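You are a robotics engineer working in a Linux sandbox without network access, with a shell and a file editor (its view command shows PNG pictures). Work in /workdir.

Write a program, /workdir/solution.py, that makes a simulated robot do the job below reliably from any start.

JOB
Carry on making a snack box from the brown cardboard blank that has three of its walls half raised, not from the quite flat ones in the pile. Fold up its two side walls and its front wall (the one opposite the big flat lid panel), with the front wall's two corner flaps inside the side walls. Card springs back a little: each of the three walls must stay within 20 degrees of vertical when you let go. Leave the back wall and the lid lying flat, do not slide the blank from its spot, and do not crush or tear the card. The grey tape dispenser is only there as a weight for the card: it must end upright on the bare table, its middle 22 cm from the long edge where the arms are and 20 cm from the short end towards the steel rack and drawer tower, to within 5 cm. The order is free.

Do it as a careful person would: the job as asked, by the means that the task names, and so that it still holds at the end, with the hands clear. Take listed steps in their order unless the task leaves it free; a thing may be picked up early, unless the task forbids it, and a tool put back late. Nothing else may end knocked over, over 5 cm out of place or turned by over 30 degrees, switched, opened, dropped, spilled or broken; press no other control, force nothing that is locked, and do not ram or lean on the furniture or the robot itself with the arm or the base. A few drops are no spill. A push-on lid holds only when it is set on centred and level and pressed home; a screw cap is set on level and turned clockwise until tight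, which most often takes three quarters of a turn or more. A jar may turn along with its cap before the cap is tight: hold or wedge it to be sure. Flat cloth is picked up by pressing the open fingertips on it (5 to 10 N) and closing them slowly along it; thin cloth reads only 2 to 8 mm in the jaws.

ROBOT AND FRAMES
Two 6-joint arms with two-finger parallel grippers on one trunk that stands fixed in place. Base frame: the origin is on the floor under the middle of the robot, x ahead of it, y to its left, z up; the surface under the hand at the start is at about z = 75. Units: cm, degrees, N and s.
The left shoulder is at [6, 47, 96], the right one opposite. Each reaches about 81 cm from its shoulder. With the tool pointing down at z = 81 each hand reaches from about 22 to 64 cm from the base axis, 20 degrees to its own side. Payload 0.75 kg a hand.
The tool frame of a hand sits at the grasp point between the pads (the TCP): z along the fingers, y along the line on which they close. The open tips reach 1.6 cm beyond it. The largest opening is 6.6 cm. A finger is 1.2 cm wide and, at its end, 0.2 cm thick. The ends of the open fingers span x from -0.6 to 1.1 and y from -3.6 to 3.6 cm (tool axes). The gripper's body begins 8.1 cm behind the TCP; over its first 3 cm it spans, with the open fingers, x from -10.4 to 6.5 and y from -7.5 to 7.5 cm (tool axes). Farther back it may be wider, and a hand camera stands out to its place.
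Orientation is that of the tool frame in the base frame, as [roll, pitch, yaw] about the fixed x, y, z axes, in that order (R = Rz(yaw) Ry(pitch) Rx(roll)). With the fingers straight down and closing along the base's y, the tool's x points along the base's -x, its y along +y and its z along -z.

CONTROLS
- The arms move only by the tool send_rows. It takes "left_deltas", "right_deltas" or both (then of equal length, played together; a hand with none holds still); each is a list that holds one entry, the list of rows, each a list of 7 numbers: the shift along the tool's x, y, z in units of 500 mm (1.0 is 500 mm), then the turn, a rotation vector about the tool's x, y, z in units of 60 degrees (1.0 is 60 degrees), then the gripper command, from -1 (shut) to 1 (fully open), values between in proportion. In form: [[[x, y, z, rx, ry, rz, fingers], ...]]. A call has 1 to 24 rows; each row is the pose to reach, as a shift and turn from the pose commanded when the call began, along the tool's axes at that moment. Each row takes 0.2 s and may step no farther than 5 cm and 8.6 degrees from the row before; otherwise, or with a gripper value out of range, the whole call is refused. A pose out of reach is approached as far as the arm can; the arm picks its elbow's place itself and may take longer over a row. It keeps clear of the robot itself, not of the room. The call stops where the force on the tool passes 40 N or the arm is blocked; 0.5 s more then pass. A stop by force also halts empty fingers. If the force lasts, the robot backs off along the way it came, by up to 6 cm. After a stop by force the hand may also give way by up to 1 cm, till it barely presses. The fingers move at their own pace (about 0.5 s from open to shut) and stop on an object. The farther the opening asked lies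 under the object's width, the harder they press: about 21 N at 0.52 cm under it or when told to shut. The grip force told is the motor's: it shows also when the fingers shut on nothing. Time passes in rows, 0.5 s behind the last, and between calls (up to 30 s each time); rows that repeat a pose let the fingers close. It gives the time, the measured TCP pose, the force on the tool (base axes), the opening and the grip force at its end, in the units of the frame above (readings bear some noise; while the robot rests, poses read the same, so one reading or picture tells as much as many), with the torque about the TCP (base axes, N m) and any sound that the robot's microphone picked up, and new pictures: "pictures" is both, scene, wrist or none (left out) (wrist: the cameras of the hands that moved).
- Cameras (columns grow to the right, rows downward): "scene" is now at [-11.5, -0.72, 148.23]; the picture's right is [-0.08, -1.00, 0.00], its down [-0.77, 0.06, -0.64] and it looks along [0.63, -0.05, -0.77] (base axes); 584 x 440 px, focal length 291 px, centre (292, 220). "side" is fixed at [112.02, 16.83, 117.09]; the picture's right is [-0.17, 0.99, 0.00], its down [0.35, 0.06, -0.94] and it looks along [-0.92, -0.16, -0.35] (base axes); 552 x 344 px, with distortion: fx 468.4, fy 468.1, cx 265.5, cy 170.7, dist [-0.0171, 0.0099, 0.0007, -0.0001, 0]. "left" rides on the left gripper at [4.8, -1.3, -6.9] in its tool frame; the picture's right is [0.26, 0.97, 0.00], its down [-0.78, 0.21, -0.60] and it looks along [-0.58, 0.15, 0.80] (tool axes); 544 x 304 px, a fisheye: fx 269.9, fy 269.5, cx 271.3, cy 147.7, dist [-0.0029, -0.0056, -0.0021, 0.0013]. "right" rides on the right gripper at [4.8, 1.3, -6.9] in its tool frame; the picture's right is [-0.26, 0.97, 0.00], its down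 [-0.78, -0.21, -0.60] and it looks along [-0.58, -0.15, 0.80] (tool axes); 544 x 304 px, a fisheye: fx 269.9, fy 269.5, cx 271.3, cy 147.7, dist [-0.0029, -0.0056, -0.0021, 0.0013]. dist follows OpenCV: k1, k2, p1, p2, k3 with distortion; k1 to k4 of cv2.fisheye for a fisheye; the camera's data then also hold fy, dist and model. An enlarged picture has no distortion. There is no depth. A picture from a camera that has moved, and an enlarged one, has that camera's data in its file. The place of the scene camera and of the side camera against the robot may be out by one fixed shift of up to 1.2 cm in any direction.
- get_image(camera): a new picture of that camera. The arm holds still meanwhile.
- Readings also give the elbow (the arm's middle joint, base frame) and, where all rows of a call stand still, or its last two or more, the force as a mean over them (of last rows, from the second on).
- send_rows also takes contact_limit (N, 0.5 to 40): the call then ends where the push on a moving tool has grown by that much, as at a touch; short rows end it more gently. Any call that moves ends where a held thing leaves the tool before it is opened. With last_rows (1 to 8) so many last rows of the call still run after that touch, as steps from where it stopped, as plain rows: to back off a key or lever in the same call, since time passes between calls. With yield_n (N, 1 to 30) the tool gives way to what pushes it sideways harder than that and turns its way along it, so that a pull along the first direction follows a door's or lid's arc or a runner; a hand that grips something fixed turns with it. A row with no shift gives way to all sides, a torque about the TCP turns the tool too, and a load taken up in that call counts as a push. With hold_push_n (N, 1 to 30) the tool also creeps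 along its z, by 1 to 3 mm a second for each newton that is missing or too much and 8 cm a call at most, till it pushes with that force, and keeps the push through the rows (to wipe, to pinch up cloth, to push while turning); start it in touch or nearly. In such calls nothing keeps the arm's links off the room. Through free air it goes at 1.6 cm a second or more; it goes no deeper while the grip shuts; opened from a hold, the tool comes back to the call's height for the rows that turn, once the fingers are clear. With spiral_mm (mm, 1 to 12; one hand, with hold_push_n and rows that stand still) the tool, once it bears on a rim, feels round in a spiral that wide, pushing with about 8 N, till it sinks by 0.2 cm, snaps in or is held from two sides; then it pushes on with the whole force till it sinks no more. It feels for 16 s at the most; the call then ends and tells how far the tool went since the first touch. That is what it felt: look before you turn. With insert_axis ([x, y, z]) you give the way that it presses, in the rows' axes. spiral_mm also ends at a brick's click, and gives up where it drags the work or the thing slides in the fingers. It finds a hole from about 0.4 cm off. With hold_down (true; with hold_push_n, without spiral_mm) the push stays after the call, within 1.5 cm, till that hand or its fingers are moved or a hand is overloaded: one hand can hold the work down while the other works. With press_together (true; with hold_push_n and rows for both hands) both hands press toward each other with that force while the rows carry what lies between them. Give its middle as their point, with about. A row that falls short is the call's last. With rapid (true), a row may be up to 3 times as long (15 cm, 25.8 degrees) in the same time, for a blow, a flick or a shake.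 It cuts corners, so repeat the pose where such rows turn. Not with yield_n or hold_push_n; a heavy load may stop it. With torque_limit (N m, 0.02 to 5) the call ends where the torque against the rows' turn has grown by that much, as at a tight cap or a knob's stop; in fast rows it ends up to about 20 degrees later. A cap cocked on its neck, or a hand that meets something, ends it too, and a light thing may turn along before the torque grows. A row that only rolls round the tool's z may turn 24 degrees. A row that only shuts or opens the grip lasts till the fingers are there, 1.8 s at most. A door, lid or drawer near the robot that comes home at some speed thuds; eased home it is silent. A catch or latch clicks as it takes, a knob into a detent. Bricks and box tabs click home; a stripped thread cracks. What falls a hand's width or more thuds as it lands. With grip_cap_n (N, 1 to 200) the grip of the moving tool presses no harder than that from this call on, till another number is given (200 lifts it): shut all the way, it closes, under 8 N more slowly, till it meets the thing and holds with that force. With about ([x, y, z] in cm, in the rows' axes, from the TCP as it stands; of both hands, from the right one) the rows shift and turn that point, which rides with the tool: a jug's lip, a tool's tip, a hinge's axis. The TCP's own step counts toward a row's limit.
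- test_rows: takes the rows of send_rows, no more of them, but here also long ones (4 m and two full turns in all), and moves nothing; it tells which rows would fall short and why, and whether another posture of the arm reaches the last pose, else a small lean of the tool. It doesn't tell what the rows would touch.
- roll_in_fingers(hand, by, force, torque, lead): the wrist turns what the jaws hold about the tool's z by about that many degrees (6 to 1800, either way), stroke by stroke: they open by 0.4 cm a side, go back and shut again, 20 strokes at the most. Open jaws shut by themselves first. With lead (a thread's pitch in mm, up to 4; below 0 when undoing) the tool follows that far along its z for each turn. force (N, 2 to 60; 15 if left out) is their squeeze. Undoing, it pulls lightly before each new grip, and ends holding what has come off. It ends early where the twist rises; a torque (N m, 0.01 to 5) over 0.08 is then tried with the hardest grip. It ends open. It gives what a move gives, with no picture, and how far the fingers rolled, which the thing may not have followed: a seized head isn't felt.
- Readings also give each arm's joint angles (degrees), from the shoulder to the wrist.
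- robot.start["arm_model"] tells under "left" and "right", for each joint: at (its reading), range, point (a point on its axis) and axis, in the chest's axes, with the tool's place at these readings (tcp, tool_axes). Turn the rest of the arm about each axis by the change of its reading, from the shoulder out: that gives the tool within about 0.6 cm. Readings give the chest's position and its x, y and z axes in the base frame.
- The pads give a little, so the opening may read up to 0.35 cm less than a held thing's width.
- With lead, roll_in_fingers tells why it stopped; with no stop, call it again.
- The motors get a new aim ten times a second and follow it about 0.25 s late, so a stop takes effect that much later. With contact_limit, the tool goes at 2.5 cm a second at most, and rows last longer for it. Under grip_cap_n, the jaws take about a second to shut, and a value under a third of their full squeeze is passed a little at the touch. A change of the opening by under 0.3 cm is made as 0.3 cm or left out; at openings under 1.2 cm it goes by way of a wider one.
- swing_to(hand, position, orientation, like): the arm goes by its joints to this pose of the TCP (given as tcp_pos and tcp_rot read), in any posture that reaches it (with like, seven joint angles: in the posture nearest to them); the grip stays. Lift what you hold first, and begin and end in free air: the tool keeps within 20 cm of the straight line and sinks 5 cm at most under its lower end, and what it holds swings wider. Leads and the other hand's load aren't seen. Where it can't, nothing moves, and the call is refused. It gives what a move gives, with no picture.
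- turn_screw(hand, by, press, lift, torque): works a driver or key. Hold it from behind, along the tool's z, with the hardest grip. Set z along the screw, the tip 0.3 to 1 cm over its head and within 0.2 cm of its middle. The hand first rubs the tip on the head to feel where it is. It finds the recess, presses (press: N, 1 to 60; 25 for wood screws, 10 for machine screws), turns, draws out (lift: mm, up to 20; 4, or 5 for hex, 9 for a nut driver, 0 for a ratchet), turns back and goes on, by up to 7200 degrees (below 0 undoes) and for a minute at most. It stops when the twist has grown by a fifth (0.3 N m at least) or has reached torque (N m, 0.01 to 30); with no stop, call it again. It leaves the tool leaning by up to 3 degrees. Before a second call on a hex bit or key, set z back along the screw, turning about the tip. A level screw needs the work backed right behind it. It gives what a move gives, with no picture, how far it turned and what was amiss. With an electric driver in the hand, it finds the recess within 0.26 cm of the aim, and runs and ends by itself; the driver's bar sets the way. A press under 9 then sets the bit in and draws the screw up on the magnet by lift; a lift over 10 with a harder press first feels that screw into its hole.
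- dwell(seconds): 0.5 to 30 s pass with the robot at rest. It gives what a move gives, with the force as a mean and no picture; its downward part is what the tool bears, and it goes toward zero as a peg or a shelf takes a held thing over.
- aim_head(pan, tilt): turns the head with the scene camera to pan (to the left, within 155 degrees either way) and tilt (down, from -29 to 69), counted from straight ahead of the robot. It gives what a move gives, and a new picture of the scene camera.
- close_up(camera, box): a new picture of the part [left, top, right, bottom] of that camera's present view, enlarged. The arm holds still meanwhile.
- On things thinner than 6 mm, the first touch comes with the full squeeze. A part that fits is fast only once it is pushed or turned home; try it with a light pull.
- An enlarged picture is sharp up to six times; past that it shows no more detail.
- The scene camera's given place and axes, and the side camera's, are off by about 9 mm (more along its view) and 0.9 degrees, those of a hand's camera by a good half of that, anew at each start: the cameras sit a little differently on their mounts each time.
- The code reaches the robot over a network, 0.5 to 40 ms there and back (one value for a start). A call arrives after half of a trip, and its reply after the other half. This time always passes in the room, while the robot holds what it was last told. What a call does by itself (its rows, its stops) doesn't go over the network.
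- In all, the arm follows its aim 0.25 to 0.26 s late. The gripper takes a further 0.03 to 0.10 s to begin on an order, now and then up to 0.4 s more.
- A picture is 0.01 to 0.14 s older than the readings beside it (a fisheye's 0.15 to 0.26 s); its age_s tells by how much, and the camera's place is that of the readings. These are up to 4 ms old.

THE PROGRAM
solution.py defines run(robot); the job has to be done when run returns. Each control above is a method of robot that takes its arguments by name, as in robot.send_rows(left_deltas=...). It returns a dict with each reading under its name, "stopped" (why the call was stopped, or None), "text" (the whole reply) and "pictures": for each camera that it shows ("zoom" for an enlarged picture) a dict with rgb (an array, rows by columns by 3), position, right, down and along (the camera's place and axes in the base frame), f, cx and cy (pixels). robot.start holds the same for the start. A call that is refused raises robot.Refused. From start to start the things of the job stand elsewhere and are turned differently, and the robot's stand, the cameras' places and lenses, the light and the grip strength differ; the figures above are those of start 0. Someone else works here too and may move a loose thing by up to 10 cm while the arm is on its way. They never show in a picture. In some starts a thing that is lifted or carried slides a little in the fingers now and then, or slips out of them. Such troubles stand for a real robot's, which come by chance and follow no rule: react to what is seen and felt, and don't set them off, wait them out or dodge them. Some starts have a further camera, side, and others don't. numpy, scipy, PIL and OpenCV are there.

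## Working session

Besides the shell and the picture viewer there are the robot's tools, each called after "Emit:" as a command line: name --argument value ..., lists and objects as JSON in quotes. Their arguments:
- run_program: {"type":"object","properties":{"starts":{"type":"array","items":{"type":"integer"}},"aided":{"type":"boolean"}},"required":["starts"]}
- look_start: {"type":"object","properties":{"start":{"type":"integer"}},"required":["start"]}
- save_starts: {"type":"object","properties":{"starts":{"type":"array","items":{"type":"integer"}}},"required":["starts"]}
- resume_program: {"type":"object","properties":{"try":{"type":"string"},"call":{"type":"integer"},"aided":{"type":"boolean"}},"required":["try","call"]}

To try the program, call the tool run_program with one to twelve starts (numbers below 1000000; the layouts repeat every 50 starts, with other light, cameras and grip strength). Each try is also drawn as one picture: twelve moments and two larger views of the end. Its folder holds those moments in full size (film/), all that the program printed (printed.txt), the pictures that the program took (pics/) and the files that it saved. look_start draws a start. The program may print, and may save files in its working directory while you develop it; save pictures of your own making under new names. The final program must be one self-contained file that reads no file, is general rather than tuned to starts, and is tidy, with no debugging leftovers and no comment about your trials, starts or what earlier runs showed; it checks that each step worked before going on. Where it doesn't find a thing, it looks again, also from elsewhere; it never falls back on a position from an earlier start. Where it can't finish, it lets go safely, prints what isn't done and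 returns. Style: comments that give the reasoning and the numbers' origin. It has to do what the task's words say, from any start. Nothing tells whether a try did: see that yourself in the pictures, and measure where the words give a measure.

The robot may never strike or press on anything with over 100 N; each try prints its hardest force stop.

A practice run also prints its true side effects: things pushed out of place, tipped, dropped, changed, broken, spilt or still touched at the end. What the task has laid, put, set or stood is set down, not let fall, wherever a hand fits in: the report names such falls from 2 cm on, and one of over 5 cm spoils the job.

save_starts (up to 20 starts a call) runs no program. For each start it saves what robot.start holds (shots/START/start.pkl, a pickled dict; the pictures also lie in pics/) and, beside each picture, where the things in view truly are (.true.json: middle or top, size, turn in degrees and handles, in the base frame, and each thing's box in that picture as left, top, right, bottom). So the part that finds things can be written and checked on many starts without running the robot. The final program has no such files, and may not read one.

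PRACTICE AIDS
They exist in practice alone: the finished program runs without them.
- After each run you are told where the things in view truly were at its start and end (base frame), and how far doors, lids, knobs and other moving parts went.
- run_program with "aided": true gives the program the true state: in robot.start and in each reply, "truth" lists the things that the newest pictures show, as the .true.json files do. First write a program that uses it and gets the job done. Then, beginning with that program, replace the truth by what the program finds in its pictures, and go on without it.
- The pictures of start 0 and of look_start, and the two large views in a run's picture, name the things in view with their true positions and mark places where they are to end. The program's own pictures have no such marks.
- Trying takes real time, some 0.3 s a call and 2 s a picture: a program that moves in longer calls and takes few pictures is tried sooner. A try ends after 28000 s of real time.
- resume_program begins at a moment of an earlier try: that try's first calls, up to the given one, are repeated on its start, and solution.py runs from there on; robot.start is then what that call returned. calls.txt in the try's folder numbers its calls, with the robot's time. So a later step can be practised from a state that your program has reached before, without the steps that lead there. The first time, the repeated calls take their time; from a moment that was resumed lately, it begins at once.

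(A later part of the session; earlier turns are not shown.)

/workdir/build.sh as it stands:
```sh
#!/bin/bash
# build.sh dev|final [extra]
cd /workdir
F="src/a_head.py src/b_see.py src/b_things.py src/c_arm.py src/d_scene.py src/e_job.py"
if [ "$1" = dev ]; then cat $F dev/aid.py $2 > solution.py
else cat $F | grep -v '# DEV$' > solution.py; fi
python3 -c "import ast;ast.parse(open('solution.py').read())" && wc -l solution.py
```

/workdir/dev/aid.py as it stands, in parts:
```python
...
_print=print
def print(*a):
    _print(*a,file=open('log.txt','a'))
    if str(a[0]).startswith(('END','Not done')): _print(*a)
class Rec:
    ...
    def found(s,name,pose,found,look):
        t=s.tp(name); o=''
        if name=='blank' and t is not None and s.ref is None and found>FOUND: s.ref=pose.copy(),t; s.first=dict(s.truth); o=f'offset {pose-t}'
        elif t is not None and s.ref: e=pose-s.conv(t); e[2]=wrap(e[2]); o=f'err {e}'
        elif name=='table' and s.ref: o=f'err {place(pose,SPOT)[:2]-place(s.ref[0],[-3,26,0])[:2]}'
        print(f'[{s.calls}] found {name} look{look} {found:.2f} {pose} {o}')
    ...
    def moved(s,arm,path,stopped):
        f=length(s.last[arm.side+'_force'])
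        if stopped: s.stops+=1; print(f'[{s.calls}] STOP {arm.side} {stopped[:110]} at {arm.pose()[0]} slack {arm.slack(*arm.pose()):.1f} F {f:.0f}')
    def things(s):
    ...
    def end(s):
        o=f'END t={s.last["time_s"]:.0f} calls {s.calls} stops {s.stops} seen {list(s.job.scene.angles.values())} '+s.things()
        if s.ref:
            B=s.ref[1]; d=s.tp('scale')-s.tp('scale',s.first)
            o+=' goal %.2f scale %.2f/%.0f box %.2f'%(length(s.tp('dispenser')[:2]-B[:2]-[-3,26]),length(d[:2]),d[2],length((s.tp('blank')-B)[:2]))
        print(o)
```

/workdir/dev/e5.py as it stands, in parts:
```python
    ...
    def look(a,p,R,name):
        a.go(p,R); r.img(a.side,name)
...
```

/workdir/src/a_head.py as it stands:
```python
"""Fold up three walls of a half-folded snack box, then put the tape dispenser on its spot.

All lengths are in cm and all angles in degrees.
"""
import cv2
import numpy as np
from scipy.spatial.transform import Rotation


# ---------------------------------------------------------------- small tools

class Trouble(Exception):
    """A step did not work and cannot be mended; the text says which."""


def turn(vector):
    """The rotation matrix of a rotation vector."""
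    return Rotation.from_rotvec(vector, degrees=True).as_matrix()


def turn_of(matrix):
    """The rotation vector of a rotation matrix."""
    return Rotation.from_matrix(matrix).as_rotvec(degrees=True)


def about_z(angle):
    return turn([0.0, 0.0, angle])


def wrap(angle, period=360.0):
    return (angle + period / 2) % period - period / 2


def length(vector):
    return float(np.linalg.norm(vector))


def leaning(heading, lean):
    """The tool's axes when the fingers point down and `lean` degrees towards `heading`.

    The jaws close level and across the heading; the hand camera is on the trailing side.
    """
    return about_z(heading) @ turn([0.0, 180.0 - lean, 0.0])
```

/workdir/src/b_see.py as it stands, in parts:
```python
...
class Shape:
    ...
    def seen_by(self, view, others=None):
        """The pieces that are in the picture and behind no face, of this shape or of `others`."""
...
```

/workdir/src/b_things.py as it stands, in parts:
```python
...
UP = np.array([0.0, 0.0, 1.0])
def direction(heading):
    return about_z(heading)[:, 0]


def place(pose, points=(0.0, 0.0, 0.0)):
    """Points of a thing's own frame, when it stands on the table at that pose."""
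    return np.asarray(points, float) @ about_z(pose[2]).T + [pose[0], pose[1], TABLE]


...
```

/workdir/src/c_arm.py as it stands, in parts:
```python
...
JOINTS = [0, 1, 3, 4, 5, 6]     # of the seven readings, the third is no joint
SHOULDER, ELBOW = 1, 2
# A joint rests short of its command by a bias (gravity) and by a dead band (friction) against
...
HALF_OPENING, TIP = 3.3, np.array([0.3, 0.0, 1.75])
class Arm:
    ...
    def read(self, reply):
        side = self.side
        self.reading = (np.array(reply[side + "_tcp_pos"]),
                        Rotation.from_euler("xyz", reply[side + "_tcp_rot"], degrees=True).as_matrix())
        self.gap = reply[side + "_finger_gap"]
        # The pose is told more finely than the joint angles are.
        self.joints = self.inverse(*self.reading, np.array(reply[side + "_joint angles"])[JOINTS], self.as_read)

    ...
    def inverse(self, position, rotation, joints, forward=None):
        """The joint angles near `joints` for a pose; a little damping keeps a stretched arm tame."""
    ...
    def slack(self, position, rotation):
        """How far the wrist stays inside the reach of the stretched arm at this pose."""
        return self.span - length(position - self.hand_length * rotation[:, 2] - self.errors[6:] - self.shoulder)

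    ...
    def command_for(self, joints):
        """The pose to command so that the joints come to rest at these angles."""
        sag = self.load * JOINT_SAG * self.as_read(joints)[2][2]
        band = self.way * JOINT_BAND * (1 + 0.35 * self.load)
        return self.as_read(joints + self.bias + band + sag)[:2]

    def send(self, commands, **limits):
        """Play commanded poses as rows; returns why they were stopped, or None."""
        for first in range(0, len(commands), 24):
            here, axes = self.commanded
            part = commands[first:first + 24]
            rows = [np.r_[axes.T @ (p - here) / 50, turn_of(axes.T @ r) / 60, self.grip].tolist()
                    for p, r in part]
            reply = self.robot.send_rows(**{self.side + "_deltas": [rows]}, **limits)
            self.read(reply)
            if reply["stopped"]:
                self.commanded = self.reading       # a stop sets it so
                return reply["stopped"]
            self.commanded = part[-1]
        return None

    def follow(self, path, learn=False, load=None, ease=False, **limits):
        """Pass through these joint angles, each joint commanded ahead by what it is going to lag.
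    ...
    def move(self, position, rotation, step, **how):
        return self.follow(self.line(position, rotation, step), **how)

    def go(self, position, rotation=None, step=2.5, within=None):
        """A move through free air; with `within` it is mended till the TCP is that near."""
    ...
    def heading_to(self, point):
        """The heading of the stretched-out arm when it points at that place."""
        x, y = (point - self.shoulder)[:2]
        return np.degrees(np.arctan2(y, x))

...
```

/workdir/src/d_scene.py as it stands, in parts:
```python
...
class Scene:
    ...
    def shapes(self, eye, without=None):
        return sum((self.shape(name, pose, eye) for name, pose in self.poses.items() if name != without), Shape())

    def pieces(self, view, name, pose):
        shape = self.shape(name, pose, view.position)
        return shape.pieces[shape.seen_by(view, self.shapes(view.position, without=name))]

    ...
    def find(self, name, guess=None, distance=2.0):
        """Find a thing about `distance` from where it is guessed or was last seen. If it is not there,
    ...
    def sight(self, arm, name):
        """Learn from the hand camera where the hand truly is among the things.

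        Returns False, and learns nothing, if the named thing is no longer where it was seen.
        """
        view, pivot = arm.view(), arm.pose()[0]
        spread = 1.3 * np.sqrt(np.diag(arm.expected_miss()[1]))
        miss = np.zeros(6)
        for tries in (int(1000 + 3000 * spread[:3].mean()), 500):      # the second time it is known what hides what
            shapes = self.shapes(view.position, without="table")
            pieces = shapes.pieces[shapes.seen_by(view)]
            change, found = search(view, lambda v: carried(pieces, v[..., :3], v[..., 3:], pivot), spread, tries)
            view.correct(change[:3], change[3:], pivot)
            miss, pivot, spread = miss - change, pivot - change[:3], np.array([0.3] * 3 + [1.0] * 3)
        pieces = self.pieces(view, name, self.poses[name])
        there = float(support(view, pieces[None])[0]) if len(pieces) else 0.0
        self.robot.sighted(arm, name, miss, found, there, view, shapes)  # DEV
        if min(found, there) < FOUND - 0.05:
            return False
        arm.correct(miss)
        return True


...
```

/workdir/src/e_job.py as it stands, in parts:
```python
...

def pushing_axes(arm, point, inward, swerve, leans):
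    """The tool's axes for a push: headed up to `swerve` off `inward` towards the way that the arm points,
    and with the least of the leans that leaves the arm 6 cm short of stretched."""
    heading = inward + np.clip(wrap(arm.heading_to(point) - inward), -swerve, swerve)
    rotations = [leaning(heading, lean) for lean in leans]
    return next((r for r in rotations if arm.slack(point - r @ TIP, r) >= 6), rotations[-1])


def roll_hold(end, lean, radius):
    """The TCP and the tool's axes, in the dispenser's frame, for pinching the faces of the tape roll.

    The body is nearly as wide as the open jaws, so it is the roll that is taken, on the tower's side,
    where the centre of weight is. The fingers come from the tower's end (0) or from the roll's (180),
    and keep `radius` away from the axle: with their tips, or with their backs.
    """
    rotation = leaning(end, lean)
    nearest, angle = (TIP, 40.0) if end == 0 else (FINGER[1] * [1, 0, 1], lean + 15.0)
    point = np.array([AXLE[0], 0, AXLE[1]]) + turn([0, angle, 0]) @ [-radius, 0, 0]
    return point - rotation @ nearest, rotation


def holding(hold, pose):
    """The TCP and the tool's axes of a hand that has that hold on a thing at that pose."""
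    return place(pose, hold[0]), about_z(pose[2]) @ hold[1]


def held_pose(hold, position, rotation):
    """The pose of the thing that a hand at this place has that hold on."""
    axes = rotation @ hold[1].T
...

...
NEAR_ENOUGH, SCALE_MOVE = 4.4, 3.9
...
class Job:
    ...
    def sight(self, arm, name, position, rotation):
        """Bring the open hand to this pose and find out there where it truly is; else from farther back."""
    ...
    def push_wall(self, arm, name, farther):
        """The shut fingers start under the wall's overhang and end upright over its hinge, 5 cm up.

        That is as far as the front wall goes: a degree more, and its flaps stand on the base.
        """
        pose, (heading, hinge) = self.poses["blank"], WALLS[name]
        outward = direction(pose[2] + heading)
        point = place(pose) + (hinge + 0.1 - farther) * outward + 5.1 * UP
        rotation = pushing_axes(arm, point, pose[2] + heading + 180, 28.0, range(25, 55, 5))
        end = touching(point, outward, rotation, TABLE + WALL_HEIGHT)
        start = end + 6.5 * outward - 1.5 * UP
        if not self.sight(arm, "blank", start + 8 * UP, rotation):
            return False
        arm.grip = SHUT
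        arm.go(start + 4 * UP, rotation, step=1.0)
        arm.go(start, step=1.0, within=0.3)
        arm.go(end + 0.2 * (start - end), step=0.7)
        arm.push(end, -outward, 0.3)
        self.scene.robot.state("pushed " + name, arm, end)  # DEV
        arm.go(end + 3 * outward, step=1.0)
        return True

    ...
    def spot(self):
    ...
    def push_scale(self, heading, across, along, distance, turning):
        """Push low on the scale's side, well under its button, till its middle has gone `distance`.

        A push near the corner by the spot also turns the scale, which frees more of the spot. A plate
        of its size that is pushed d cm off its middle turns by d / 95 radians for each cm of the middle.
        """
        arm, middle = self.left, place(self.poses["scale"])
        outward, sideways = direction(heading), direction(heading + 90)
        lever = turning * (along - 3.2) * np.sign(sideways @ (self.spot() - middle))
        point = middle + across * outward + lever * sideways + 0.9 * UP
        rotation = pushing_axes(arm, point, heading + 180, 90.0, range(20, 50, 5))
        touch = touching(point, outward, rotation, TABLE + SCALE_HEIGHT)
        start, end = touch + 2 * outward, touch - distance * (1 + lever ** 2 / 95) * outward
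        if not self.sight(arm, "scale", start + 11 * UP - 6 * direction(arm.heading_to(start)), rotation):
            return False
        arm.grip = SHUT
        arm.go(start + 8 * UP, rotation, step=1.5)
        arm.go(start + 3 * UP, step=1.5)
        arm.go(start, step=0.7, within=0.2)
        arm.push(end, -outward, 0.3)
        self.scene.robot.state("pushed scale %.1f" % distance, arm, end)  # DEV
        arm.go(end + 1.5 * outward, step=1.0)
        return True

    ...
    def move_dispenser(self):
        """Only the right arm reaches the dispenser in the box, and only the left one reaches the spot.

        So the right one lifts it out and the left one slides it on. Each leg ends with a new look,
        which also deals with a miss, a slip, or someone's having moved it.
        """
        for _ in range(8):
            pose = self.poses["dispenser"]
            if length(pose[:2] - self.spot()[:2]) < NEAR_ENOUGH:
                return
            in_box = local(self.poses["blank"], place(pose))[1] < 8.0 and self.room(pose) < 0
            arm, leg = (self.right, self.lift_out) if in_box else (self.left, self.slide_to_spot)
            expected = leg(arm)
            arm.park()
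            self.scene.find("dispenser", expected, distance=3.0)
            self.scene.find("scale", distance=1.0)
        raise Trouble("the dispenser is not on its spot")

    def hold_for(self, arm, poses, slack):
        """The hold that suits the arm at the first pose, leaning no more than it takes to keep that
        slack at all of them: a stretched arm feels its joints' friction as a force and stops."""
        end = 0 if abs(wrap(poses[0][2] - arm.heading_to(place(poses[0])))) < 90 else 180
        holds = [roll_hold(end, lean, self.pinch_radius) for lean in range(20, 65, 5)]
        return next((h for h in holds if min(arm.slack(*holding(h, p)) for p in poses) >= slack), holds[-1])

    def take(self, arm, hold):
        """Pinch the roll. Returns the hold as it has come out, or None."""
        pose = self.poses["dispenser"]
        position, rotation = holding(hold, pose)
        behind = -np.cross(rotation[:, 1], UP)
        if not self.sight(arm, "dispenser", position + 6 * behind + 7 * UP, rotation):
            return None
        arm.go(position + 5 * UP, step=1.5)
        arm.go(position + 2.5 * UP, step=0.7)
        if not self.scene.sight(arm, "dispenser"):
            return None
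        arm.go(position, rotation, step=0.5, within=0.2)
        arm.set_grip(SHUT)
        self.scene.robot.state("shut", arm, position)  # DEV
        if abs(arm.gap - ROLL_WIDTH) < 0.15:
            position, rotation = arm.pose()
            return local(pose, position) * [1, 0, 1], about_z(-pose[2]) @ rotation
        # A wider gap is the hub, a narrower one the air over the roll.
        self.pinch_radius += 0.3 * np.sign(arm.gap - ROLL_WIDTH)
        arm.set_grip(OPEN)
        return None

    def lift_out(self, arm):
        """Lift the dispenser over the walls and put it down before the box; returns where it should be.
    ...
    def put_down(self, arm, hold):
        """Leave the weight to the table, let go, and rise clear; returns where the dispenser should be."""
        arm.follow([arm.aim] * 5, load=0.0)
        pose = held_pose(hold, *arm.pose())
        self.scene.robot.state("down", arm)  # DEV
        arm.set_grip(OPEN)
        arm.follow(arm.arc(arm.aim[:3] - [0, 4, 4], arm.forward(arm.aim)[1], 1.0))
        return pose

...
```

```bash
cd /workdir; python3 - <<'E'
p='src/c_arm.py'; s=open(p).read()
s=s.replace('''                return reply["stopped"]
''','''                return reply["stopped"]
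            if "out of reach" in reply["text"]:     # a row that falls short ends the call where it got to
                self.commanded = self.command_for(self.joints)
                return "a pose was out of reach"
''')
s=s.replace("SHOULDER, ELBOW = 1, 2","SHOULDER, ELBOW, ROLL, PITCH = 1, 2, 3, 4")
open(p,'w').write(s)

p='src/d_scene.py'; s=open(p).read()
s=s.replace('''            pieces = shapes.pieces[shapes.seen_by(view)]
            change''','''            pieces = shapes.pieces[shapes.seen_by(view)]
            if len(pieces) < 30:
                return False
            change''')
open(p,'w').write(s)

p='src/e_job.py'; s=open(p).read()
a=s.index("def pushing_axes"); b=s.index("def roll_hold")
s=s[:a]+'''def steepest(arm, tip, heading, slack, least=20):
    """The tool's axes with the least lean that leaves the arm that slack, with the fingertips at `tip`."""
    rotations = [leaning(heading, lean) for lean in range(least, 55, 5)]
    return next((r for r in rotations if arm.slack(tip - r @ TIP, r) >= slack), rotations[-1])


def pushing_axes(arm, tip, inward, swerve, least):
    """The tool's axes for a push, headed up to `swerve` off `inward` towards the way that the arm points."""
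    return steepest(arm, tip, inward + np.clip(wrap(arm.heading_to(tip) - inward), -swerve, swerve), 6.0, least)


'''+s[b:]
s=s.replace("28.0, range(25, 55, 5))","28.0, 25)").replace("90.0, range(20, 50, 5))","90.0, 20)")
a=s.index("    def hold_for"); b=s.index("        arm.go(position + 5 * UP, step=1.5)")
s=s[:a]+'''    def hold_for(self, arm, poses, slack):
        """The hold with the least lean that leaves the arm that slack at all of the poses.

        A stretched arm feels its joints' friction as a force and stops. But much lean near the robot
        straightens the wrist, which then cannot turn the hand: it is kept bent by 18 degrees.
        """
        end = 0 if abs(wrap(poses[0][2] - arm.heading_to(place(poses[0])))) < 90 else 180
        chosen = None
        for lean in range(20, 65, 5):
            hold, path = roll_hold(end, lean, self.pinch_radius), [arm.joints]
            for pose in poses:
                path.append(arm.inverse(*holding(hold, pose), path[-1]))
            if chosen and min(joints[PITCH] for joints in path) < 18:
                break
            chosen = hold
            if min(arm.slack(*holding(hold, pose)) for pose in poses) >= slack:
                break
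        return chosen

    def take(self, arm, hold):
        """Pinch the roll. Returns the hold as it has come out, or None."""
        pose = self.poses["dispenser"]
        position, rotation = holding(hold, pose)
        # The first look is as steep as can be: with much lean the camera looks over the dispenser.
        heading = np.degrees(np.arctan2(rotation[1, 2], rotation[0, 2]))
        above = position - 6 * direction(heading) + 7 * UP
        if not self.sight(arm, "dispenser", above, steepest(arm, above, heading, 5.0)):
            return None
        arm.go(position - 2 * direction(heading) + 6 * UP, rotation, step=1.5)
'''+s[b:]
s=s.replace("        arm.go(position + 5 * UP, step=1.5)\n","")
s=s.replace('''        for _ in range(8):
            pose = self.poses["dispenser"]
            if length(pose[:2] - self.spot()[:2]) < NEAR_ENOUGH:
                return
            in_box''','''        for _ in range(8):
            pose = self.poses["dispenser"]
            in_box''')
s=s.replace('''            self.scene.find("scale", distance=1.0)
''','''            self.scene.find("scale", distance=1.0)
            if length(place(self.poses["dispenser"]) - self.spot()) < NEAR_ENOUGH:
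                return
''')
s=s.replace('''        arm.follow([arm.aim] * 5, load=0.0)
        pose = held_pose(hold, *arm.pose())
''','''        arm.follow([arm.aim] * 5, load=0.0)
        pose = held_pose(hold, *arm.pose())
        position, rotation = holding(hold, pose)
        if arm.pose()[0][2] > position[2] + 0.6:       # a stop has left it in the air
            arm.move(position, rotation, 0.5)
''')
open(p,'w').write(s)
p='dev/aid.py'; s=open(p).read()
s=s.replace("if name=='blank' and t is not None and s.ref","if name=='scale' and 'kitchen scale' not in s.first and t is not None: s.first['kitchen scale']=s.truth['kitchen scale']\n        if name=='blank' and t is not None and s.ref")
s=s.replace("f=length(s.last[arm.side+'_force'])\n","f=length(s.last[arm.side+'_force']); s.worst=max(s.worst,f); s.pitch=min(getattr(s,'pitch',99),min(j[4] for j in path))\n")
s=s.replace("stops {s.stops} seen","stops {s.stops} Fmax {s.worst:.0f} pitch {s.pitch:.0f} seen")
s=s.replace("if str(a[0]).startswith(('END','Not done')): _print(*a)","if str(a[0]).startswith(('Not done')): _print(*a)")
open(p,'w').write(s)
E
./build.sh dev; grep -A4 STOP runs/019_start35/log.txt | cut -c1-200
cat > dev/ends.sh <<'E'
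#!/bin/bash
for d in /workdir/runs/$1_*; do echo -n "${d##*_} "; grep -h END $d/log.txt | sed -e 's/box=.*goal/goal/' -e 's/END //'; grep -h "STOP\|Not done\|look[123]" $d/log.txt | cut -c1-150 | sed -e 's/; the commanded pose is now the measured one//' -e 's/^/     /'; done
E
chmod +x dev/ends.sh
```

```text
1219 solution.py
[65] STOP right stopped in row 7 (right hand): the held thing left the tool; the commanded pose is now the measured one at [61.03 -6.88 86.25] slack 5.7 F 2
[65] stage [61.03 -6.88 86.25] lean 51 slack 5.7 F 2 gap 0.00 F=79.0 R=79.9 L=79.4 box=[53.0,-10.0,75.0],-180.0,0 disp=[60.9,-9.5,78.7],1.0,0 scale=[63.9,20.0,75.9],-90.0,0
[70] found dispenser look0 0.57 [60.23 -6.89  0.66] err [ 0.05 -0.01 -0.45]
[72] found scale look0 0.64 [63.04 22.56  0.1 ] err [-0.08 -0.08 -0.01]
[74] sight right dispenser miss [-0.04 -0.01 -0.12 -0.04 -0.13 -0.06] sup 0.42 0.40 mount 0.65 sd [0.18 0.22 0.22]
```

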